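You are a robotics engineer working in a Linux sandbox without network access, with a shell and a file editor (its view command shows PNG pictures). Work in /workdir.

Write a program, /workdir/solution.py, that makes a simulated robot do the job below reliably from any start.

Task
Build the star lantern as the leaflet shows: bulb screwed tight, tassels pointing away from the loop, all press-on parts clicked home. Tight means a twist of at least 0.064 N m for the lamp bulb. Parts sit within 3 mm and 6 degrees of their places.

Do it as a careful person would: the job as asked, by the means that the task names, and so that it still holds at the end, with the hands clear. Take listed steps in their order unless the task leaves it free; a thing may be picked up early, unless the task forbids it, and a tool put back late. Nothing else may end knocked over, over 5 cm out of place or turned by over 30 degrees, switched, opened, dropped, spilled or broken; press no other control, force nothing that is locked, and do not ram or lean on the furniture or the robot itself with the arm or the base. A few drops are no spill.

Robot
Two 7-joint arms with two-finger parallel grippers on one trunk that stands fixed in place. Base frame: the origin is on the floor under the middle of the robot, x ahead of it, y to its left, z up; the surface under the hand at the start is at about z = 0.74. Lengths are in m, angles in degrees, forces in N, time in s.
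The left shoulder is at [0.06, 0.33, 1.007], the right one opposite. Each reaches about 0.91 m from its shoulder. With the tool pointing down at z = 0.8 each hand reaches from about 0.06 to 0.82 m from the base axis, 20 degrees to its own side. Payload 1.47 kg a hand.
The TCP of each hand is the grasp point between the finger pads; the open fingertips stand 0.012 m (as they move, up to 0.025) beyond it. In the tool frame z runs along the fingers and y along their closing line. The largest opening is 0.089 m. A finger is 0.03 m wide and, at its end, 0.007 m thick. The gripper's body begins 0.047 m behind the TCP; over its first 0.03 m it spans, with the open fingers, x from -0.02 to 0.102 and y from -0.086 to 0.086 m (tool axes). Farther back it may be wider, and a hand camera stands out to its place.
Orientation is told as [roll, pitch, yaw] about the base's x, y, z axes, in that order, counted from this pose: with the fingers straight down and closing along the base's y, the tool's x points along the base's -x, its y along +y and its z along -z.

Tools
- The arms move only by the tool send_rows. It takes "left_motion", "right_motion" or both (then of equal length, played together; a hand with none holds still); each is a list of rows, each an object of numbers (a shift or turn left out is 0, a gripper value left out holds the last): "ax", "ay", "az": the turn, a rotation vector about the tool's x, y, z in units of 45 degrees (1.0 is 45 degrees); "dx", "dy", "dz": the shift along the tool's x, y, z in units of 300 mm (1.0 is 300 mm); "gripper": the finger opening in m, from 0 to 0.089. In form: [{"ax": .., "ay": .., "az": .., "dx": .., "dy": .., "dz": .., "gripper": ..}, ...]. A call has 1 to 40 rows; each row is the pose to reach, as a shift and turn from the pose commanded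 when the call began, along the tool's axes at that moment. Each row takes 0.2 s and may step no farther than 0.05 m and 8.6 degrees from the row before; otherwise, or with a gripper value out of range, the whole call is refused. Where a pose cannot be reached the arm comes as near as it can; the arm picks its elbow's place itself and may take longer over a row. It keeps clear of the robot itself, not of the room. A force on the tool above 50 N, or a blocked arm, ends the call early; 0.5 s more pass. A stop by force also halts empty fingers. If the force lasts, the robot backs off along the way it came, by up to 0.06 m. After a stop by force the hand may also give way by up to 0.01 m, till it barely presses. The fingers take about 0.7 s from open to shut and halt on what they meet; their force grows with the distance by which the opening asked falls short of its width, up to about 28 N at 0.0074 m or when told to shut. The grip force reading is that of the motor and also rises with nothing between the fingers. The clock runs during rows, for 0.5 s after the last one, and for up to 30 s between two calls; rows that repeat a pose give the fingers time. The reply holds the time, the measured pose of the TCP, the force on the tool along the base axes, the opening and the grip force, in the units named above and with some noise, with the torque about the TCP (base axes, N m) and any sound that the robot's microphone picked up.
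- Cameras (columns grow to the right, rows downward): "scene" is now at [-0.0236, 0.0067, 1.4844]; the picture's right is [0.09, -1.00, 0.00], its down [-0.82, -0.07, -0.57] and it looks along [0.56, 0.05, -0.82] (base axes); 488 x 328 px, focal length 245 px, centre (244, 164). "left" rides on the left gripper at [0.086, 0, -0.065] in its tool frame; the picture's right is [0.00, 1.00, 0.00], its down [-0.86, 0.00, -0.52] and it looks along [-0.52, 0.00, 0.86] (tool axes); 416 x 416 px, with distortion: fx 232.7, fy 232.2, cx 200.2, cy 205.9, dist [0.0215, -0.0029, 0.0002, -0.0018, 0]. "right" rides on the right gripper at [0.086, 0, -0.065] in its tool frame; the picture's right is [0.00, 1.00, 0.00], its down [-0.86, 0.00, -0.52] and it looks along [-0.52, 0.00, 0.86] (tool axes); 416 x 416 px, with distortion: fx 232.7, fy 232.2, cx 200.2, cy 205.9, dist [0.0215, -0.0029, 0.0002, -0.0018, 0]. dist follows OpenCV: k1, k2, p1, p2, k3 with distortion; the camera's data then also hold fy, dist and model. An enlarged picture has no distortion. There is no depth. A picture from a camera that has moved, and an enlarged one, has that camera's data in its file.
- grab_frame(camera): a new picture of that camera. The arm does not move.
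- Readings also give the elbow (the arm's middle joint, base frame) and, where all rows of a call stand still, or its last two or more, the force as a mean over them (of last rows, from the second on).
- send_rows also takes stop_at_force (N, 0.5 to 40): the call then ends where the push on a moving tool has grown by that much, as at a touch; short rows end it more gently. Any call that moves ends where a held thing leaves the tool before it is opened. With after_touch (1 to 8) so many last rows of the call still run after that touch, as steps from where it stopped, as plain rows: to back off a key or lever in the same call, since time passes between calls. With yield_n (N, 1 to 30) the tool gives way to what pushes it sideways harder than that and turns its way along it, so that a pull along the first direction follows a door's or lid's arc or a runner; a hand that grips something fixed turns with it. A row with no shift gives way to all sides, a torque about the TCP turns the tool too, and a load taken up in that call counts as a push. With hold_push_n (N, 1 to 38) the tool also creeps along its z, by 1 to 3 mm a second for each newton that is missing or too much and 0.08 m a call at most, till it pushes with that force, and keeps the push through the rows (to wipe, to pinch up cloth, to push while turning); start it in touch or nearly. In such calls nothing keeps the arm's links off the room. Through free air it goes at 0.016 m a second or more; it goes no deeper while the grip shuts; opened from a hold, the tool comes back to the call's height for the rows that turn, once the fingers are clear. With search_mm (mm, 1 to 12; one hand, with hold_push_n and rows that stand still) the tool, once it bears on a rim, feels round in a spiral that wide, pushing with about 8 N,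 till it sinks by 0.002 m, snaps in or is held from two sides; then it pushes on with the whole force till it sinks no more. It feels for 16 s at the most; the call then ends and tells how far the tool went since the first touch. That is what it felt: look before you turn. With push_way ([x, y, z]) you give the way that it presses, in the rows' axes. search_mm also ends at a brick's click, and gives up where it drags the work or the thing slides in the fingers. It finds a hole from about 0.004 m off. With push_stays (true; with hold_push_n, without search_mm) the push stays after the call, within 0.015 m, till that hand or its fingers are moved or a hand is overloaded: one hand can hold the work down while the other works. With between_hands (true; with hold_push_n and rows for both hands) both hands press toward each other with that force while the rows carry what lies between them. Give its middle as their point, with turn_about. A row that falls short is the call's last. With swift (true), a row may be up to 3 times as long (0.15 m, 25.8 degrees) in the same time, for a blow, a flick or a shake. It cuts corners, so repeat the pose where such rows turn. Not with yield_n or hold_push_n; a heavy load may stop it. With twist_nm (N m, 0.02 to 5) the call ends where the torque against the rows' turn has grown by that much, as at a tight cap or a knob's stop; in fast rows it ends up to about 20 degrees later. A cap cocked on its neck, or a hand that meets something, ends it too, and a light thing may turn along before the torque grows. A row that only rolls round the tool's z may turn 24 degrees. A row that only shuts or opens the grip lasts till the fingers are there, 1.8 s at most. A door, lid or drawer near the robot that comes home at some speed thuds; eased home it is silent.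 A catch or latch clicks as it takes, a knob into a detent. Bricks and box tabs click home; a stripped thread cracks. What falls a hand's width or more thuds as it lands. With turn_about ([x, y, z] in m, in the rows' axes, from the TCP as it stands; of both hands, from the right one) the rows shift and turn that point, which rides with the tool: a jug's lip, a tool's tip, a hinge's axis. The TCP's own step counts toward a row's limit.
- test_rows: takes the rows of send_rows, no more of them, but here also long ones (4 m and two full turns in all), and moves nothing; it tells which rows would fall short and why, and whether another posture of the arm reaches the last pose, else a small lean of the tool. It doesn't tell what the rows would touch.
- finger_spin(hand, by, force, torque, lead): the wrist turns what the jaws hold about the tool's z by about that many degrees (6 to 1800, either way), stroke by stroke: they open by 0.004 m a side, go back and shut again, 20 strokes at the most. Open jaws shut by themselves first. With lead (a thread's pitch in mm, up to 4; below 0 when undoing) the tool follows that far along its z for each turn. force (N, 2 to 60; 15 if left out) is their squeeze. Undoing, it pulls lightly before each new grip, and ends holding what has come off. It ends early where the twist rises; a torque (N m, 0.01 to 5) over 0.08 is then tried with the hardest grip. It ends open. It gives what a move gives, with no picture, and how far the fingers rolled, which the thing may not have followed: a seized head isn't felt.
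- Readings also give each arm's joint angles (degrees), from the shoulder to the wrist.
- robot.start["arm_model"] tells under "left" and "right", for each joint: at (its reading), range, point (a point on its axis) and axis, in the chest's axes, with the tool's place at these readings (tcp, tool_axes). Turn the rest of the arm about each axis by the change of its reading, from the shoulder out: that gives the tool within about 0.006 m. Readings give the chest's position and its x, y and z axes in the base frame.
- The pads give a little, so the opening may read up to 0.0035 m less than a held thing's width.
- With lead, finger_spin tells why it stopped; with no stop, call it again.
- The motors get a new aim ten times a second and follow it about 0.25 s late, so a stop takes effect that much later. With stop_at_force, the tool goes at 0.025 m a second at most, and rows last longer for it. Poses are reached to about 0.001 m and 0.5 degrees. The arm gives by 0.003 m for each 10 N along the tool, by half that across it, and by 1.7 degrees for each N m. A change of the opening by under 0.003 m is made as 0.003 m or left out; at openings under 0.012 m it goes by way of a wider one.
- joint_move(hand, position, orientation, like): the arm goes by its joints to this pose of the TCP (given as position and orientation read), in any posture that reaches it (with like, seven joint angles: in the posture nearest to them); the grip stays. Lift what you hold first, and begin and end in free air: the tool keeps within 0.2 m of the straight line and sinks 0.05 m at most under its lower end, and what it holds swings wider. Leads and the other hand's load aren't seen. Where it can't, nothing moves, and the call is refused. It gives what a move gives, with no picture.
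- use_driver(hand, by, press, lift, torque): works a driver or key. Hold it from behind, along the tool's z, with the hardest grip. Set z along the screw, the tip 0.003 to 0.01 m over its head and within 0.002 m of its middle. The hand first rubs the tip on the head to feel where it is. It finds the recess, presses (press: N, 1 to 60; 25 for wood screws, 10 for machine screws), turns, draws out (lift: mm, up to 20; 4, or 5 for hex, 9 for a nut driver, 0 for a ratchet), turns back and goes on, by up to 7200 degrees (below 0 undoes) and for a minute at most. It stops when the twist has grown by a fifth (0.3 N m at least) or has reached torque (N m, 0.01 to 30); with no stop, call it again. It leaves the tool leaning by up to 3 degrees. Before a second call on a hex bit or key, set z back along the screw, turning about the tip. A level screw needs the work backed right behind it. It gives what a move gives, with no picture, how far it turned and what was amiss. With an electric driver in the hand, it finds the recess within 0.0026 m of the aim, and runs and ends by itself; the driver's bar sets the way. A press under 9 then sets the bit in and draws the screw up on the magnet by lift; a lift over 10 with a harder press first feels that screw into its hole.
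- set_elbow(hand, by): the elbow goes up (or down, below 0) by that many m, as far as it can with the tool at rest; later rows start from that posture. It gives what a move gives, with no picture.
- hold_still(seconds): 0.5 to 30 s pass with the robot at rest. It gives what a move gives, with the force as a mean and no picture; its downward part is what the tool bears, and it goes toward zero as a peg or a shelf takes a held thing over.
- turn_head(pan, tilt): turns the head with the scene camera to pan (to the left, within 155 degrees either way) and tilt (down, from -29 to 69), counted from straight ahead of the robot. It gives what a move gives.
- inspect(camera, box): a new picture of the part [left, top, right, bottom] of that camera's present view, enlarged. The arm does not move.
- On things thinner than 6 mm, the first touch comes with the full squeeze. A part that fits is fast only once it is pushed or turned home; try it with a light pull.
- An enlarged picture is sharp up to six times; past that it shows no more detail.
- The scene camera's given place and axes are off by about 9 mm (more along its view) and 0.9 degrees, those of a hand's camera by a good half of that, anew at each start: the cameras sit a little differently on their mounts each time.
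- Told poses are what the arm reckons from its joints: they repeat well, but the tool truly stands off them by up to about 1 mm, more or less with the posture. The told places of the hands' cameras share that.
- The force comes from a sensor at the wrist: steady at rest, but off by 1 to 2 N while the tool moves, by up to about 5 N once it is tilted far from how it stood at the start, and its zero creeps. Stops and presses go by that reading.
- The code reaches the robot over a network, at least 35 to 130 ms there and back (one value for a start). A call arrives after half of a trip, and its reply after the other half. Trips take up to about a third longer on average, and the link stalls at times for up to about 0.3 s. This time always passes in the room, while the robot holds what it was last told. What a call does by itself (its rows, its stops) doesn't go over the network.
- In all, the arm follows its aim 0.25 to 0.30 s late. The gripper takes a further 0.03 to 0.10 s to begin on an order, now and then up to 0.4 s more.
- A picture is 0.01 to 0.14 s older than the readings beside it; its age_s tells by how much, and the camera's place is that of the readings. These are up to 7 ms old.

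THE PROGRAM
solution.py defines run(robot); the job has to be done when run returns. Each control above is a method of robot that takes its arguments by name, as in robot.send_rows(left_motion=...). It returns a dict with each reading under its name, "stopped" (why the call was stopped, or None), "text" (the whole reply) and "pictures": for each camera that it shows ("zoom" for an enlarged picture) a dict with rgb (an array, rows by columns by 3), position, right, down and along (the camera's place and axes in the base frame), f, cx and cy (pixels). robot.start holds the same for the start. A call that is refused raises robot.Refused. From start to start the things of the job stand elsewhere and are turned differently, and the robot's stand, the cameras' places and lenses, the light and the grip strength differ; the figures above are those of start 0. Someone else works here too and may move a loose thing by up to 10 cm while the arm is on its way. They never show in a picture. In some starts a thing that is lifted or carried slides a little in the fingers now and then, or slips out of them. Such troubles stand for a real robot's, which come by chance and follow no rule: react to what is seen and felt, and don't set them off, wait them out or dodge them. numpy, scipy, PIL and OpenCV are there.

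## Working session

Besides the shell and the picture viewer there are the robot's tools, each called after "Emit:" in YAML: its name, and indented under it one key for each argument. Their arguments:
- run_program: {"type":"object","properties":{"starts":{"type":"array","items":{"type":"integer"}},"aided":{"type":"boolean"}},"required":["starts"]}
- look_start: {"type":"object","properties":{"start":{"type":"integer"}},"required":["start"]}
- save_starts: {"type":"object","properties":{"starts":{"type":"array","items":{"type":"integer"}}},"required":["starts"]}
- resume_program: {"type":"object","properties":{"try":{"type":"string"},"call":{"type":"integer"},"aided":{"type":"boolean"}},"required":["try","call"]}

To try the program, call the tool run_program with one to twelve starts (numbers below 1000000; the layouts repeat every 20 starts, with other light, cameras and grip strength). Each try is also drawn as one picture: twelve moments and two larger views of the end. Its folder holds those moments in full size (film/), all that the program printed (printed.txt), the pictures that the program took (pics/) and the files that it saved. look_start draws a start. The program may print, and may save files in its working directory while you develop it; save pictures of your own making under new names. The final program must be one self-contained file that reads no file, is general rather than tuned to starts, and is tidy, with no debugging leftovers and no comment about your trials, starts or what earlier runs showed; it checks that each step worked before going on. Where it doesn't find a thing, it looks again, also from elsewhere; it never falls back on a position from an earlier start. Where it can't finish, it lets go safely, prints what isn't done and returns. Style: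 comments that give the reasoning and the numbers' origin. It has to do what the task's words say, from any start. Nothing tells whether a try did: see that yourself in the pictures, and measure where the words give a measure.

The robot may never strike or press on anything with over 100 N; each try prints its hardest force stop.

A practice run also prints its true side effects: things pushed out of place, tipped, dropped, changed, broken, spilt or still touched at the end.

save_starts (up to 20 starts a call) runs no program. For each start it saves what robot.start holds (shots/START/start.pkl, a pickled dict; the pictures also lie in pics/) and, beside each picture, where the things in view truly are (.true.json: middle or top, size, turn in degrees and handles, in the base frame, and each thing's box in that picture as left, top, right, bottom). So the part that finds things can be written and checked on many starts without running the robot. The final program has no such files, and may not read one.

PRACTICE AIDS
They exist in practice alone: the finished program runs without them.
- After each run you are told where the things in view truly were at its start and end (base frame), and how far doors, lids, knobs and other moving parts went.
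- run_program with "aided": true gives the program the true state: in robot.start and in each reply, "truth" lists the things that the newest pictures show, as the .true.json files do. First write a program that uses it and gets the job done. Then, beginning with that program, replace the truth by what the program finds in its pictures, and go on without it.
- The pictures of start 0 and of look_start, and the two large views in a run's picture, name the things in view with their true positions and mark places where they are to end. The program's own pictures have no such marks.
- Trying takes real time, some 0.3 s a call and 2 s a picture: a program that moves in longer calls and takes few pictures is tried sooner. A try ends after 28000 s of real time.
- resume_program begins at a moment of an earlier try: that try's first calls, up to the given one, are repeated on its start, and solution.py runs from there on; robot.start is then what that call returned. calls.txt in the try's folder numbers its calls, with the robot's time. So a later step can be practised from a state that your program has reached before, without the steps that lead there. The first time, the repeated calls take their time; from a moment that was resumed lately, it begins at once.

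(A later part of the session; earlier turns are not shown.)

```bash
cd /workdir; ls; ls dev runs; wc -l dev/*.py
```

```text
dev
pics
runs
shots
solution.py
start0
dev:
ba.py
build.py
e1.py
e2.py
exp0.py
hook.py
kin.py
kin_test.py
lib0.py
meas.py
meas2.py
mk.sh
mont.py
obs.pkl
off.py
ov.py
p1_geom.py
p2_model.py
p3_vision.py
p4_arm.py
p5_world.py
p6_job.py
show.py
starts.py
t.py
t2.py
vis0.py
x.pkl

runs:
002_start0
003_start0
005_start0
006_start0
007_start3
007_start7
007_start9
008_start0
009_start0
010_start0
011_start0
012_start0
013_start0
014_start0
015_start0
016_start0
017_start0
018_start0
019_start0
020_start0
021_start0
022_start0
022_start1
022_start2
022_start3
022_start4
022_start5
022_start6
022_start7
022_start8
022_start9
023_start1
024_start1
025_start1
026_start1
027_start1
028_start1
    54 dev/ba.py
     7 dev/build.py
    30 dev/e1.py
    12 dev/e2.py
    34 dev/exp0.py
    99 dev/hook.py
    35 dev/kin.py
    21 dev/kin_test.py
    54 dev/lib0.py
    33 dev/meas.py
     9 dev/meas2.py
    16 dev/mont.py
    15 dev/off.py
    25 dev/ov.py
   145 dev/p1_geom.py
   147 dev/p2_model.py
   264 dev/p3_vision.py
   162 dev/p4_arm.py
   174 dev/p5_world.py
   489 dev/p6_job.py
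     6 dev/show.py
    12 dev/starts.py
    23 dev/t.py
    12 dev/t2.py
    99 dev/vis0.py
  1977 total
```

```bash
cd /workdir; cat dev/p1_geom.py dev/p2_model.py
```

```text
"""Builds the star lantern: finds each part, carries it to its place, presses it home and checks it.

Poses are 4 x 4 matrices in metres. Shapes are written in millimetres, as they were measured in
enlarged pictures. The fits leave less than a millimetre of play, which is less than the error of
the arms and cameras, so a held part and the lantern are always measured by the same camera from
the same spot: the errors common to both then drop out.
"""
import functools
import itertools
import re
from dataclasses import dataclass

import cv2
import numpy as np
from numpy.linalg import inv, norm
from scipy.optimize import least_squares
from scipy.spatial import ConvexHull
from scipy.spatial.transform import Rotation

MM = 0.001
X, Y, Z = np.eye(3)
DOWN = np.diag([-1.0, 1.0, -1.0, 1.0])  # the tool at roll, pitch and yaw 0
TABLE = 0.74                            # the height that the task gives; the cameras refine it


class Trouble(Exception):
    """A step did not go as it should and has to be tried anew."""


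# ---------------------------------------------------------------------------------------------
# Poses and shapes

def pose(position=(0, 0, 0), axes=np.eye(3)):
    T = np.eye(4)
    T[:3, :3], T[:3, 3] = axes, position
    return T


def turn(axis, degrees):
    return pose(axes=Rotation.from_rotvec(np.radians(degrees) * axis).as_matrix())


def nudge(x):
    """The pose of a shift x[:3] and a rotation vector x[3:]."""
    return pose(x[:3], Rotation.from_rotvec(x[3:]).as_matrix())


def raised(T, height):
    return pose(height * Z) @ T


def apply(T, points):
    return np.asarray(points) @ T[:3, :3].T + T[:3, 3]


def apart(A, B):
    """Distance and angle (degrees) between two poses."""
    cosine = (np.trace(A[:3, :3].T @ B[:3, :3]) - 1) / 2
    return norm(A[:3, 3] - B[:3, 3]), np.degrees(np.arccos(np.clip(cosine, -1, 1)))


def tilt(T):
    """How far a tool leans from pointing straight down, in degrees."""
    return np.degrees(np.arccos(np.clip(-T[2, 2], -1, 1)))


def heading(direction):
    return np.degrees(np.arctan2(direction[1], direction[0]))


def polar(radius, degrees, z=0.0):
    return np.array([radius * np.cos(np.radians(degrees)), radius * np.sin(np.radians(degrees)), z])


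def lathe(*profile, at=(0, 0, 0)):
    """Corners of a round body, from (radius, height) pairs."""
    step = 10 if max(profile)[0] > 6 else 20
    return np.array([polar(r, a, z) + at for r, z in profile for a in range(0, 360, step)]) * MM


def ring(radius, z, x=0):
    """The rim of a hole, as a thin disc just off the face."""
    return lathe((radius, z - 0.005), (radius, z + 0.005), at=(x, 0, 0))


def block(xs, ys, zs):
    return np.array(list(itertools.product(xs, ys, zs))) * MM


def toothed(count, outer, inner, heights):
    """One convex wedge for each point of a star or tooth of a wheel."""
    half = 180 / count
    wedge = [(0, 0), (inner, -half), (outer, 0), (inner, half)]
    return [np.array([polar(r, a + 2 * half * k, z) for r, a in wedge for z in heights]) * MM
            for k in range(count)]


class Shape:
    """A union of convex pieces, each given by its corners."""

    def __init__(self, *pieces):
        self.pieces, self.planes, marks = pieces, [], []
        for k, corners in enumerate(pieces):
            hull = ConvexHull(corners)
            faces = hull.equations
            self.planes.append(np.unique(faces.round(7), axis=0))
            for face, (ends, neighbours) in enumerate(zip(hull.simplices, hull.neighbors)):
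                for i, other in enumerate(neighbours):
                    if other > face and faces[face, :3] @ faces[other, :3] < 0.9999:
                        a, b = corners[np.delete(ends, i)]
                        count = int(np.ceil(norm(b - a) / (1.5 * MM)))
                        spots = a + np.outer((np.arange(count) + 0.5) / count, b - a)
                        rest = np.r_[(b - a) / norm(b - a), faces[face, :3], faces[other, :3], k]
                        marks.append(np.c_[spots, np.tile(rest, (count, 1))])
        # Marks along all edges: place, direction, the normals of the two faces, and the piece.
        self.marks, self.along, self.left, self.right, self.owner = np.hsplit(np.vstack(marks), [3, 6, 9, 12])
        self.corners = np.vstack(pieces)
        self.middle = (self.corners.min(0) + self.corners.max(0)) / 2
        self.cloud = self.marks[np.unique((self.marks / (3 * MM)).round(), axis=0, return_index=True)[1]]

    def placed(self, T):
        return [apply(T, piece) for piece in self.pieces]

    def distance(self, points):
        """A lower bound of the distance to the nearest of the points; below zero if one is inside."""
        return min((points @ p[:, :3].T + p[:, 3]).max(1).min(initial=1.0) for p in self.planes)

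    def hides(self, points, eye, owner=None, margin=0.05 * MM):
        """Which points are hidden from the eye by pieces other than their owner."""
        hidden = np.zeros(len(points), bool)
        for k, planes in enumerate(self.planes):
            slope = (eye - points) @ planes[:, :3].T + 1e-12
            crossing = (margin - points @ planes[:, :3].T - planes[:, 3]) / slope
            enters = np.where(slope < 0, crossing, 0).max(1).clip(0)
            leaves = np.where(slope > 0, crossing, 1).min(1)
            hidden |= (enters < leaves) & (owner != k)
        return hidden

    def outline(self, eye):
        """The marks on the silhouette and on visible sharp edges, with their directions."""
        left, right = (((eye - self.marks) * normal).sum(1) > 0 for normal in (self.left, self.right))
        sharp = (self.left * self.right).sum(1) < 0.5
        shown = np.flatnonzero((left != right) | (left & sharp))
        shown = shown[~self.hides(self.marks[shown], eye, self.owner[shown, 0])]
        return self.marks[shown], self.along[shown]


# ---------------------------------------------------------------------------------------------
# The kit. A part's origin is the mouth of the hole in its underside (the bulb's: its tip), and its
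# z points up once it is fitted. The lantern's origin is the middle of its face, with x to the loop.

@dataclass(frozen=True, eq=False)
class Part:
    name: str
    shape: Shape
    colours: tuple
    period: float        # degrees about its z after which it looks the same; 0 if it is round
    rests: tuple         # (axis, degrees): the ways it can lie, as turns from upright
    holds: tuple         # points (mm) that may lie between the pads, the best first
    spins: tuple         # turns of the tool about the part's z at which the pads sit well
    width: float         # between the pads
    bare: float          # the fingers stay this far above its underside
    crown: tuple = None  # press-on parts: the height of the face to press, and the finger gap for it

    def turns(self):
        return [turn(Z, angle) for angle in range(0, 360, self.period or 15)]

    def nearest(self, T, near):
        """Of the poses that look like T, the one that is turned least from near."""
        R = T[:3, :3].T @ near[:3, :3]
        angle = heading([R[0, 0] + R[1, 1], R[1, 0] - R[0, 1]])
        return T @ turn(Z, round(angle / self.period) * self.period if self.period else angle)


UPRIGHT, LYING, UPSIDE_DOWN = (X, 0), (Y, 90), (X, 180)

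BULB = Part('bulb', Shape(lathe((3.8, 0), (6.6, 3), (6.6, 17.4)),
                          lathe((9, 17.5), (12.5, 22.8), (12.5, 38), (10, 43), (5, 46))),
            ('white',), 0, (LYING,), ((0, 0, 31),), (0,), 25 * MM, 12 * MM)
SHADE = Part('shade', Shape(lathe((24, 0), (24, 54)), ring(21, -0.1),
                            lathe((2.8, 54.1), (2.8, 62), (2, 63))),
             ('orange',), 0, (LYING, UPRIGHT), ((0, 0, 32),), (0,), 48 * MM, 9 * MM, (54 * MM, 16 * MM))
SLAT = Part('slat', Shape(block((-129, 129), (-7.9, 7.9), (0, 6)),
                          *(ring(2.9, z, x) for x in (-118.9, 118.9) for z in (-0.1, 6.1))),
            ('red',), 180, (UPRIGHT,), ((50, 0, 3), (60, 0, 3), (40, 0, 3), (75, 0, 3)), (180,), 16 * MM, 0.8 * MM)
BEAD = Part('bead', Shape(lathe((6.8, 0), (6.8, 18)), ring(2.9, -0.1), ring(2.9, 18.1)),
            ('blue',), 0, (UPRIGHT, LYING), ((0, 0, 10),), (0,), 13.6 * MM, 3 * MM)
ROSETTE = Part('rosette', Shape(*toothed(12, 16, 13.6, (0, 12)), lathe((7, 12.01), (4.8, 16))),
               ('yellow', 'red'), 30, (UPRIGHT,), ((0, 0, 6),), (15,), 30.9 * MM, 2 * MM, (12 * MM, 17 * MM))
STAR = Part('star', Shape(*toothed(5, 24, 12.2, (2.5, 14)), lathe((7, 0), (7, 2.49))),
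            ('white',), 72, (UPRIGHT,), ((7.4, 0, 8),), (0, 180), 45.6 * MM, 2 * MM, (14 * MM, 0))
TASSEL = Part('tassel', Shape(lathe((9, 0), (9, 13.2)), block((8, 21), (-3.5, 3.5), (2.5, 9)),
                              block((21.1, 31.2), (-7, 7), (-5.5, 11)),
                              *(apply(pose(np.array([30, 2.75 * k, 0]) * MM) @ turn(Z, 3.1 * k),
                                      block((0, length), (-1.2, 1.2), (-5.5, 11)))
                                for k, length in zip(np.arange(-2.5, 3), (43, 40) * 3))),
              ('yellow', 'magenta'), 360, (UPRIGHT,), ((0, 0, 7),), (0, 180), 18 * MM, 2 * MM, (13 * MM, 0))
PARTS = (SLAT, TASSEL, ROSETTE, SHADE, BEAD, STAR, BULB)

# The posts in the order in which the slats join them, with the heights of collar and top (mm).
POSTS = [polar(125, 144 * k) for k in range(5)]
COLLARS, POST_TOPS = (0, 0, 6, 12, 18), (39, 21, 27, 33, 39)
PEGS = [np.array([-131.6, y, 0]) for y in (30, -30)]
DISC, FACE = 146 * MM, 10 * MM  # the back's radius, and its face's height over the table
MAT, RAILS = 2 * MM, 14 * MM     # the heights of the mat under it, and of the rails under the slats
FITTINGS = Shape(*(lathe((2.5, 0), (2.5, top - 1), (1.7, top), at=at) for at, top in zip(POSTS, POST_TOPS)),
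                 *(lathe((7, 0), (7, collar), at=at) for at, collar in zip(POSTS, COLLARS) if collar),
                 *(lathe((2.8, 0), (2.8, 8), (2, 9), at=at) for at in PEGS),
                 lathe((10.5, 0), (10.5, 18)), lathe((20.7, 0), (20.7, 7)))
RIM = Shape(lathe((146, -8), (146, 0)), lathe((11, -5), (11, -2), at=(157, 0, 0)))  # with the loop


@dataclass(frozen=True, eq=False)
class Step:
    name: str
    part: Part
    seat: np.ndarray  # the part's pose on the lantern
    entry: float      # how far above the seat it first meets its post, peg or socket


def leaflet_steps():
    def step(name, part, at, z, entry, facing=0):
        return Step(name, part, pose((at + z * Z) * MM) @ turn(Z, facing), entry * MM)

    def slat(k):
        a, b = k, (k + 1) % 5
        return step(f'slat {k + 1}', SLAT, (POSTS[a] + POSTS[b]) / 2, 6 * k,
                    max(POST_TOPS[a], POST_TOPS[b]) - 6 * k, heading(POSTS[b] - POSTS[a]))

    middle = np.zeros(3)
    return [step('bulb', BULB, middle, 1, 17), step('shade', SHADE, middle, 0, 7),
            *map(slat, range(4)), step('bead', BEAD, POSTS[0], 6, 33), slat(4),
            *(step(f'rosette {k + 1}', ROSETTE, POSTS[k], POST_TOPS[k] - 9, 9) for k in range(5)),
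            step('star', STAR, middle, 54, 9),
            *(step(f'tassel {k + 1}', TASSEL, PEGS[k], 0, 9, 180) for k in range(2))]


STEPS = leaflet_steps()


class Print:
    """The pattern on the lantern's face: a star, and 40 dots of 4 mm radius round the rim."""
    star = np.array([polar((125, 47.7)[k % 2], 36 * k) for k in range(10)]) * MM
    dots = np.array([polar(138, 9 * k) for k in range(40)]) * MM
    whites = np.array([polar(r, 72 * k + a) for k in range(5) for r, a in ((50, -12), (65, -7), (80, -4), (45, -20))]) * MM

    def __init__(self):
        marks = [(dot + polar(4 * MM, a), polar(1, a + 90)) for dot in self.dots for a in range(0, 360, 30)]
        for a, b in zip(self.star, np.roll(self.star, -1, axis=0)):
            marks += [(a + (b - a) * t, (b - a) / norm(b - a)) for t in np.linspace(0.1, 0.9, 20)]
        self.marks, self.along = np.array(marks).transpose(1, 0, 2)

    def outline(self, eye):
        """All edges run anticlockwise round what is pale."""
        return self.marks, self.along

    def green(self, cell):
        """A map of the face: 1 where it is green, -1 where it is pale and just outside it."""
        size = int((DISC + 10 * MM) / cell)
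        x, y = np.mgrid[-size:size + 1, -size:size + 1] * cell
        face = np.where(np.hypot(x, y) < DISC, 1, -1 * (np.hypot(x, y) < size * cell)).astype(np.float32)
        for corners in [self.star] + [dot + lathe((4, 0)) for dot in self.dots]:
            cv2.fillPoly(face, [((corners[:, 1::-1] / cell + size) * 16).astype(np.int32)], -1, shift=4)
        return face


PRINT = Print()

# ---------------------------------------------------------------------------------------------
# The hand, in tool axes, as measured in side views

PAD = 16 * MM  # half a finger's width
BODY = Shape(block((-25, 25), (-51, 51), (-47, -130)))
BULK = Shape(*BODY.pieces, block((-60, -30), (-18, 18), (-85, -130)),      # the box on its back
             np.vstack([block((70, 108), (-16, 16), (-80, -95)), block((94,), (-16, 16), (-64,)),
                        block((30,), (-8, 8), (-130,))]),                  # the camera on its stalk
             lathe((45, -130), (50, -190), (105, -215), (105, -290)))      # the wrist


def fingertip(gap):
    """How far the fingertips stand beyond the TCP: they swing on links of 55 mm."""
    return 0.012 + np.sqrt(0.055 ** 2 - (0.035465 - (0.0889 - gap) / 2) ** 2) - 0.04204


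@functools.cache
def fingers(gap_mm):
    tip = fingertip(gap_mm * MM) / MM
    pad = block((-16, 16), (0, 8), (0, -40))
    back = np.vstack([block((-8, 8), (0, 8), (0,)), block((-8, 8), (15,), (-9,)), block((-14, 14), (0, 30), (-55,))])
    knuckle = np.vstack([block((-8, 8), (0, 30), (-55,)), block((-8, 8), (0, 54), (-68, -80))])
    return Shape(*((piece + np.array([0, gap_mm / 2, tip]) * MM) * [1, side, 1]
                   for piece in (pad, back, knuckle) for side in (1, -1)))
```

```bash
cd /workdir; cat dev/p3_vision.py dev/p4_arm.py
```

```text
# ---------------------------------------------------------------------------------------------
# Seeing

# Hue (degrees) and saturation once the white of the lantern's print has been made neutral.
# Each entry: the range of hues, the least saturation and the least brightness. The table's saturation
# stays under 0.25.
COLOURS = {'red': (345, 372, 0.4, 0.1), 'orange': (12, 33, 0.45, 0.45), 'yellow': (33, 62, 0.4, 0.3),
           'green': (100, 190, 0.3, 0.1), 'blue': (195, 250, 0.35, 0.1), 'magenta': (305, 345, 0.35, 0.1),
           'brown': (8, 34, 0.33, 0.1)}


class Camera:
    """A camera with what has been learnt about it: how it sits on its mount, and its colour cast."""

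    def __init__(self, robot, name):
        self.robot, self.name = robot, name
        self.mount, self.white = np.eye(4), np.full(3, 200.0)
        self.whole = self.take([0, 0, *robot.start['pictures'][name]['rgb'].shape[1::-1]])

    def take(self, box):
        """Enlarged pictures are free of distortion, so no others are used."""
        reply = self.robot.inspect(camera=self.name, box=[int(round(side)) for side in box])
        return View(reply['pictures']['zoom'], self)

    def look(self):
        self.whole = self.take([0, 0, *self.whole.size])
        return self.whole

    def zoom(self, points, place):
        """A picture of just these points; place is where the camera stands now."""
        size = self.whole.size
        pixels = self.whole.project(apply(self.whole.place @ inv(place), points)).clip(0, size)
        low, high = pixels.min(0), pixels.max(0)
        half = size / 2 * np.clip(((high - low) / size).max(), 1 / 5, 1)
        middle = np.clip((low + high) / 2, half, size - half)
        return self.take([*(middle - half), *(middle + half)])


class View:
    """A picture with its camera's pose, and the (shape, pose) pairs known to stand in its way."""

    def __init__(self, picture, camera):
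        self.raw, self.camera, self.blockers = picture['rgb'], camera, []
        self.size = np.array(self.raw.shape[1::-1])
        self.focal, self.centre = picture['f'], np.array([picture['cx'], picture['cy']]) - 0.5
        axes = Rotation.from_matrix(np.c_[picture['right'], picture['down'], picture['along']])
        self.told = pose(picture['position'], axes.as_matrix())

    @property
    def place(self):
        return self.told @ self.camera.mount

    @property
    def eye(self):
        return self.place[:3, 3]

    def project(self, points):
        ahead = (points - self.eye) @ self.place[:3, :3]
        return self.centre + self.focal * ahead[..., :2] / ahead[..., 2:].clip(MM)

    def onto(self, z, points):
        """Where the lines of sight through the points meet the level z."""
        rays = points - self.eye
        return self.eye + rays * (z - self.eye[2]) / rays[..., 2:]

    def sample(self, pixels):
        """The colours at a two-dimensional array of pixels, with white as 1."""
        u, v = np.moveaxis(pixels.astype(np.float32), -1, 0)
        colours = cv2.remap(self.raw.astype(np.float32), u, v, cv2.INTER_CUBIC, borderMode=cv2.BORDER_REPLICATE)
        return (colours.clip(0) / self.camera.white).astype(np.float32)

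    def sees(self, points):
        pixels = self.project(points)
        seen = ((pixels > 3) & (pixels < self.size - 4)).all(1)
        for shape, T in self.blockers:
            back = inv(T)
            seen[seen] = ~shape.hides(apply(back, points[seen]), apply(back, self.eye), margin=0.5 * MM)
        return seen

    def chart(self, colours, grid):
        """For a grid of points: 1 where it shows one of the colours, -1 where not, 0 where unseen."""
        hue, saturation, value = cv2.split(cv2.cvtColor(self.sample(self.project(grid)), cv2.COLOR_RGB2HSV))
        found = np.zeros(hue.shape, bool)
        for colour in colours:
            if colour == 'white':
                found |= (value > 0.55) & ((saturation < 0.08) | ((hue > 150) & (saturation < 0.3)))
            else:
                low, high, vivid, bright = COLOURS[colour]
                found |= ((hue - low) % 360 < high - low) & (saturation > vivid) & (value > bright)
        return np.where(found, 1, -1).astype(np.float32) * self.sees(grid.reshape(-1, 3)).reshape(found.shape)

    def grain(self, grid):
        """For a grid of points: the direction of the edges there, as cosine and sine of twice its angle."""
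        dx, dy = np.gradient(cv2.GaussianBlur(self.sample(self.project(grid)), (0, 0), 0.7), axis=(0, 1))
        doubled = np.dstack([(dy * dy - dx * dx).sum(2), (-2 * dx * dy).sum(2)])
        return cv2.GaussianBlur(doubled / ((dx * dx + dy * dy).sum(2)[..., None] + 0.03 ** 2), (0, 0), 0.7)


def level_grid(low, high, z, cell):
    x, y = np.mgrid[low[0]:high[0]:cell, low[1]:high[1]:cell]
    return np.dstack([x, y, np.full_like(x, z)])


def find_edges(view, marks, along, reach, unit, pale_inside, vote):
    """For each mark, the likeliest edge within reach across it: its normal, its pixel and a weight.

    reach is in units of so many pixels. With vote, the marks first agree on a common shift.
    """
    pixels = view.project(marks)
    tangent = view.project(marks + 0.1 * MM * along) - pixels
    tangent /= norm(tangent, axis=1, keepdims=True)
    normal = tangent[:, ::-1] * [1, -1]
    offsets = np.arange(-reach - 2, reach + 2.1, 0.5)
    across = pixels[:, None] + normal[:, None] * offsets[:, None] * unit
    profile = sum(view.sample(across + side * unit * tangent[:, None]) for side in (-1, 0, 1)) / 3
    change = profile[:, 3:] - profile[:, :-3]
    # Red tells both the white and the yellow of the print from its green.
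    strength = change[..., 0].clip(0) if pale_inside else norm(change, axis=2)
    offsets = (offsets[4:-1] + offsets[1:-4]) / 2
    before, here, after = strength[:, :-2], strength[:, 1:-1], strength[:, 2:]
    rows, expected, spread = np.arange(len(marks)), np.zeros(len(marks)), reach
    if vote:
        shifts = np.array([shift for shift in itertools.product(offsets[::2], repeat=2) if norm(shift) <= reach])
        columns = (2 * (shifts @ normal.T - offsets[0])).round().astype(int).clip(0, len(offsets) - 1)
        votes = np.sqrt(here.clip(0, 0.3))[rows, columns].mean(1) * (1 - 0.1 * (norm(shifts, axis=1) / reach) ** 2)
        expected, spread = normal @ shifts[votes.argmax()], max(2, reach / 2)
    merit = np.sqrt(here) * ((here > after) & (here >= before)) * np.exp(-((offsets - expected[:, None]) / spread) ** 2)
    best = rows, merit.argmax(1)
    a, b, c = before[best], here[best], after[best]
    offset = offsets[best[1]] + 0.25 * np.clip((a - c) / (a - 2 * b + c - 1e-9), -1, 1)
    return normal, pixels + normal * offset[:, None] * unit, np.clip((b - 0.02) / 0.06, 0, 1) * (merit[best] > 0)


def fit(views, model, T, play, axes=np.eye(3), reach=3 * MM):
    """Moves the model from T until its edges lie on those in the pictures.

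    play holds the likely shifts (mm) and turns (degrees) along the given axes. Returns the pose
    and the share of the visible edges that was found in the worst view, about 0.8 for a true fit.
    """
    play = np.r_[np.array(play[:3]) * MM, np.radians(play[3:])]
    pivot = pose(apply(T, model.marks.mean(0)), axes)
    start = inv(pivot) @ T
    x = np.zeros(6)

    def moved(x):
        return pivot @ nudge(x * play) @ start

    def misses(x):
        T = moved(x)
        return [((view.project(apply(T, marks)) - edge) * normal).sum(1) / unit
                for view, marks, normal, edge, unit in matches]

    for wide in (1, 0.7, 0.45, 0.2, 0, 0):
        matches, weights, spans = [], [], []
        for view in views:
            scale = view.focal / norm(pivot[:3, 3] - view.eye)
            unit = max(1, 0.25 * MM * scale)  # the shapes are true to about a quarter of a millimetre
            span = 2 * max(1.5, reach * scale / unit / 2) ** wide
            marks, along = model.outline(apply(inv(moved(x)), view.eye))
            seen = view.sees(apply(moved(x), marks))
            if seen.sum() < 20:
                return T, 0.0
            normal, edge, weight = find_edges(view, apply(moved(x), marks[seen]), along[seen] @ moved(x)[:3, :3].T,
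                                              span, unit, model is PRINT, vote=wide == 1)
            matches.append((view, marks[seen], normal, edge, unit))
            weights.append(weight)
            spans.append(np.full(len(weight), span))
        span = np.hstack(spans)
        slopes = (np.array([np.hstack(misses(x + 1e-3 * e)) for e in np.eye(6)]) - np.hstack(misses(x))).T / 1e-3
        for strictness in (1, 2, 4, 4) if wide == 1 else (3, 4, 4):
            miss = np.hstack(misses(x))
            w = np.hstack(weights) / (1 + (strictness * miss / span) ** 2) ** 2 / (0.5 * span) ** 2
            x = x - np.linalg.solve(slopes.T @ (slopes * w[:, None]) + np.eye(6), slopes.T @ (w * miss) + x)
    return moved(x), min(np.mean(weight * np.exp(-(miss / 1.2) ** 2)) for weight, miss in zip(weights, misses(x)))


def best_shift(chart, pattern):
    """The best score of a square pattern on a chart, and the cell where its middle then lies."""
    half = len(pattern) // 2
    scores = cv2.matchTemplate(cv2.copyMakeBorder(chart, *[half] * 4, cv2.BORDER_CONSTANT), pattern, cv2.TM_CCORR)
    return scores.max(), np.unravel_index(scores.argmax(), scores.shape)


def search_lantern(view, low, high, z):
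    """The lantern's rough pose, but for a multiple of 72 degrees, or None."""
    cell = 2.5 * MM
    grid = level_grid(low, high, z, cell)
    chart, face = view.chart(('green',), grid), PRINT.green(cell)
    middle = (len(face) // 2,) * 2
    score, at, angle = max((*best_shift(chart, cv2.warpAffine(face, cv2.getRotationMatrix2D(middle, a, 1), face.shape)), a)
                           for a in range(0, 72, 2))
    return pose(grid[at]) @ turn(Z, angle) if score > 0.2 * np.abs(face).sum() else None


def covered(view, pieces, grid, rim=2):
    """The cells of a level grid at which the view shows the convex pieces, widened by a rim of so many cells."""
    mask, corner = np.zeros(grid.shape[:2], np.uint8), grid[0, 0]
    for piece in pieces:
        cells = (view.onto(corner[2], piece) - corner)[:, 1::-1] / (grid[1, 0, 0] - corner[0])
        cv2.fillConvexPoly(mask, cv2.convexHull((cells.clip(-2000, 2000) * 16).astype(np.int32)), 1, shift=4)
    return cv2.dilate(mask, np.ones((2 * rim + 1,) * 2)) > 0


def likeness(view, shape, T, square):
    """A pattern that scores up to 1 for the shape's colour and up to 1 for the grain of its edges."""
    inside, corner = covered(view, shape.placed(T), square, 0), square[0, 0]
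    colour = 2.0 * inside - cv2.dilate(inside.astype(np.uint8), np.ones((7, 7)))
    marks, along = shape.outline(apply(inv(T), view.eye))
    spots, ahead = (view.onto(corner[2], apply(T, points)) for points in (marks, marks + MM * along))
    way = (ahead - spots) @ [1, 1j, 0]
    length = np.abs(way) + 1e-9
    grain = np.zeros(inside.shape, complex)
    cells = ((spots - corner)[:, :2] / (square[1, 0, 0] - corner[0])).round().astype(int).clip(0, len(square) - 1)
    np.add.at(grain, tuple(cells.T), way ** 2 / length / length.sum())
    return np.dstack([colour / np.abs(colour).sum(), grain.real, grain.imag]).astype(np.float32)


def search_part(view, part, low, high, floor, wanted):
    """Things of the part's colour and outline that lie on a level: for each, its likeliest poses.

    wanted tells for a grid of points whether to search there.
    """
    corners, middle = part.shape.corners, part.shape.middle
    radius = norm(corners - middle, axis=1).max()
    cell = np.clip(radius / 30, 0.7 * MM, 2 * MM)
    half = int(1.3 * radius / cell) + 4
    rests = [turn(*rest) @ pose(-middle) for rest in part.rests]
    rests = [raised(T, floor - apply(T, corners)[:, 2].min()) for T in rests]
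    grid = level_grid(low, high, apply(rests[0], middle)[2], cell)
    colour = view.chart(part.colours, grid) * wanted(grid)
    chart = np.dstack([colour, view.grain(grid) * np.abs(colour)[..., None]]).astype(np.float32)
    thin, wide, long = np.sort(np.ptp(corners, axis=0)) / cell
    untried, things = colour > 0, []
    for _ in range(12):
        _, labels, stats, _ = cv2.connectedComponentsWithStats(untried.astype(np.uint8))
        areas = stats[1:, 4] * (stats[1:, 4] < 6 * wide * long)
        if areas.max(initial=0) < 0.25 * thin * long:
            break
        blob = labels == areas.argmax() + 1
        cells, margin = np.argwhere(blob), min(half, 45)
        window = tuple(slice(max(a - margin, 0), b + margin) for a, b in zip(cells.min(0), cells.max(0)))
        centre, guesses = grid[blob].mean(0), []
        square = level_grid(centre - half * cell, centre + (half + 0.5) * cell, centre[2], cell)
        for T in rests:
            period = (part.period or 1) if abs(T[2, 2]) > 0.9 else 360
            for angle in np.arange(0, period, min(np.degrees(4 * MM / radius), 8, period / 5) if period > 1 else 1):
                guess = pose(centre * [1, 1, 0]) @ turn(Z, angle) @ T
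                score, at = best_shift(chart[window], likeness(view, part.shape, guess, square))
                guesses.append((score, pose(grid[window][at] - centre) @ guess))
        guesses.sort(key=lambda guess: -guess[0])
        if guesses[0][0] < 0.5:
            untried &= ~blob
            continue
        likely = []
        for score, T in guesses:
            if score > guesses[0][0] - 0.2 and len(likely) < 3 and all(apart(T, U)[1] > 25 for U in likely):
                likely.append(T)
        things.append(likely)
        taken = covered(view, part.shape.placed(likely[0]), grid)
        chart[taken] = 0  # what one thing explains cannot stand for another
        untried &= ~taken if (taken & blob).any() else ~blob
    return things


# ---------------------------------------------------------------------------------------------
# Moving

class Chain:
    """An arm's kinematics, from the model that the robot gives."""

    def __init__(self, model, chest):
        self.zero, self.limits = np.array(model['at']), np.array(model['range'])
        self.points = apply(chest, model['point'])
        self.axes = np.array(model['axis']) @ chest[:3, :3].T
        self.axes /= norm(self.axes, axis=1, keepdims=True)
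        self.tool = chest @ pose(model['tcp'], Rotation.from_matrix(np.array(model['tool_axes']).T).as_matrix())
        self.cross = np.array([np.cross(np.eye(3), axis) for axis in self.axes])

    def forward(self, joints):
        """The tool's pose and its Jacobian, with a radian counted as 0.2 m."""
        angles = np.radians(joints - self.zero)[:, None, None]
        turns = np.eye(3) + np.sin(angles) * self.cross + (1 - np.cos(angles)) * self.cross @ self.cross
        R, t = np.eye(3), np.zeros(3)
        points, axes = np.empty((2, 7, 3))
        for k in range(7):
            points[k], axes[k] = R @ self.points[k] + t, R @ self.axes[k]
            R = R @ turns[k]
            t = points[k] - R @ self.points[k]
        T = pose(t, R) @ self.tool
        return T, np.c_[np.cross(axes, T[:3, 3] - points), 0.2 * axes].T

    def inverse(self, T, joints):
        """The joint angles for T near the given ones, or None. The third, the elbow's swivel, stays."""
        joints, free = np.array(joints, float), [0, 1, 3, 4, 5, 6]
        for _ in range(25):
            now, jacobian = self.forward(joints)
            miss = np.r_[(T - now)[:3, 3], 0.2 * Rotation.from_matrix(T[:3, :3] @ now[:3, :3].T).as_rotvec()]
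            if norm(miss) < 0.2 * MM:
                return (joints + 180) % 360 - 180
            J = jacobian[:, free]
            change = np.degrees(np.linalg.solve(J.T @ J + 1e-5 * np.eye(6), J.T @ miss))
            joints[free] += change * min(1, 25 / np.abs(change).max())
        return None

    def strain(self, joints):
        """0 for an easy posture, rising toward joint limits and singular postures, where rows fail."""
        if joints is None:
            return np.inf
        room = np.minimum(joints - self.limits[:, 0], self.limits[:, 1] - joints).min()
        agility = np.linalg.svd(self.forward(joints)[1], compute_uv=False)[-1]
        if room < 6 or agility < 0.03:
            return np.inf
        return max(0, 1 - room / 25) * 3 + max(0, 1 - agility / 0.075) * 5

    def posture(self, *poses):
        """The easiest elbow-up posture that reaches all poses in turn: its strain, and the first's angles."""
        wrists = [apply(T, -0.247 * Z) - self.points[0] for T in poses]  # the wrist is 0.247 m behind the TCP
        best = np.inf, None
        if max(map(norm, wrists)) > 0.76:
            return best
        for swivel in (0, 25, -25, 50, -50, 75, -75):
            if best[0] <= abs(swivel) / 50:
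                break
            seed = np.array([np.sign(self.axes[0, 2]) * heading(wrists[0]) - swivel, 0, swivel, 130, 0, 50, 0])
            seed[6] = min(range(-180, 180, 60), key=lambda a: apart(self.forward(np.r_[seed[:6], a])[0], poses[0])[1])
            first = self.inverse(poses[0], seed)
            strain = self.strain(first)
            for T in poses[1:]:
                if strain < best[0]:
                    joints = self.inverse(T, first)
                    strain = max(strain, self.strain(joints))
                    if strain < np.inf and np.abs(joints - first).max() > 60:
                        strain = np.inf
            if strain + abs(swivel) / 50 < best[0]:
                best = strain + abs(swivel) / 50, first
        return best


class Arm:
    """One arm. Rows count from the pose last commanded, not the one reached, so that is kept as aim."""

    def __init__(self, robot, name):
        self.robot, self.name, self.camera = robot, name, Camera(robot, name)
        chest = pose(robot.start['chest position'], np.array(robot.start['chest axes']).T)
        self.chain = Chain(robot.start['arm_model'][name], chest)
        self.shoulder, self.clicks = self.chain.points[0], 0
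        self.read(robot.start)
        self.aim = self.pose
        self.lens = inv(self.pose) @ self.camera.whole.told
        self.held = None  # (part, its pose in tool axes)

    def read(self, reply):
        axes = Rotation.from_euler('xyz', reply[f'{self.name}_orientation'], degrees=True).as_matrix()
        self.pose = pose(reply[f'{self.name}_position'], axes) @ DOWN
        self.joints = np.array(reply[f'{self.name}_joint angles'])
        self.force = np.array(reply[f'{self.name}_wrist_force'])
        self.gap = reply[f'{self.name}_finger_gap']
        self.stopped, self.text = reply['stopped'], reply['text']
        self.clicks += bool(re.search(r'heard:.*(snap|click)', self.text))

    def send(self, poses, gap=None, **options):
        rows = []
        for T in poses:
            change = inv(self.aim) @ T
            numbers = np.r_[change[:3, 3] / 0.3, Rotation.from_matrix(change[:3, :3]).as_rotvec(degrees=True) / 45]
            rows.append(dict(zip(('dx', 'dy', 'dz', 'ax', 'ay', 'az'), numbers.tolist())))
            if gap is not None:
                rows[-1]['gripper'] = float(gap)
        self.read(self.robot.send_rows(**{f'{self.name}_motion': rows}, **options))
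        self.aim = poses[-1]

    def slide(self, T, step=0.02, gap=None, **options):
        """Goes straight to T in rows of step. Returns False if it ended short of it."""
        start = self.aim
        distance, angle = apart(start, T)
        count = int(np.clip(np.ceil(max(distance / step, angle / 5)), 1, 40))
        way = (T - start)[:3, 3]
        rotation = Rotation.from_matrix(start[:3, :3].T @ T[:3, :3]).as_rotvec()
        self.send([pose(way * t) @ start @ nudge(np.r_[0, 0, 0, rotation * t])
                   for t in np.arange(1, count + 1) / count], gap, **options)
        if self.stopped:  # the aim is left on the line, about where the tool got to
            share = (self.pose - start)[:3, 3] @ way / max(distance ** 2, 1e-9)
            self.aim = pose(way * share) @ start @ nudge(np.r_[0, 0, 0, rotation * np.clip(share, 0, 1)])
        if apart(self.aim, self.pose)[0] > 20 * MM or 'out of reach' in self.text:
            self.aim = self.pose
            raise Trouble(f'the {self.name} arm could not follow')
        return not self.stopped

    def swing(self, T, joints):
        """Goes to T by the joints."""
        angles = Rotation.from_matrix((T @ DOWN)[:3, :3]).as_euler('xyz', degrees=True)
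        try:
            self.read(self.robot.joint_move(hand=self.name, position=T[:3, 3].tolist(),
                                            orientation=angles.tolist(), like=joints.tolist()))
        except self.robot.Refused as refusal:
            raise Trouble(f'the {self.name} arm found no way') from refusal
        self.aim = T if apart(T, self.pose)[0] < 3 * MM else self.pose
        if self.aim is not T:
            raise Trouble(f'the {self.name} arm was stopped on its way: {self.stopped}')

    def lower(self, T, force=4):
        """Goes to T at 8 mm a second, slowly enough to stop gently at a touch. Returns False if it did."""
        return self.slide(T, 1.6 * MM, stop_at_force=force)

    def set_gap(self, gap):
        if abs(gap - self.gap) > 3 * MM:
            self.send([self.aim], np.clip(gap, 0, 0.089))

    def bear_down(self, limit, idle):
        """Pushes down in steps until a click or limit newtons over the idle force, then eases off."""
        clicks = self.clicks
        for _ in range(12):
            lacking = limit - (self.force - idle)[2]
            if self.clicks > clicks or lacking < 2:
                break
            self.slide(raised(self.aim, -np.clip(0.3 * lacking, 1, 2.5) * MM), 1.3 * MM)  # it gives 0.3 mm a newton
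        self.slide(raised(self.aim, (self.pose - self.aim)[2, 3]))

    def look(self, points=None):
        """A picture from the hand's camera: whole, or enlarged round the points."""
        place = self.pose @ self.lens @ self.camera.mount
        view = self.camera.look() if points is None else self.camera.zoom(points, place)
        view.blockers = [(fingers(round(self.gap / MM)), self.pose), (BODY, self.pose)]
        return view
```

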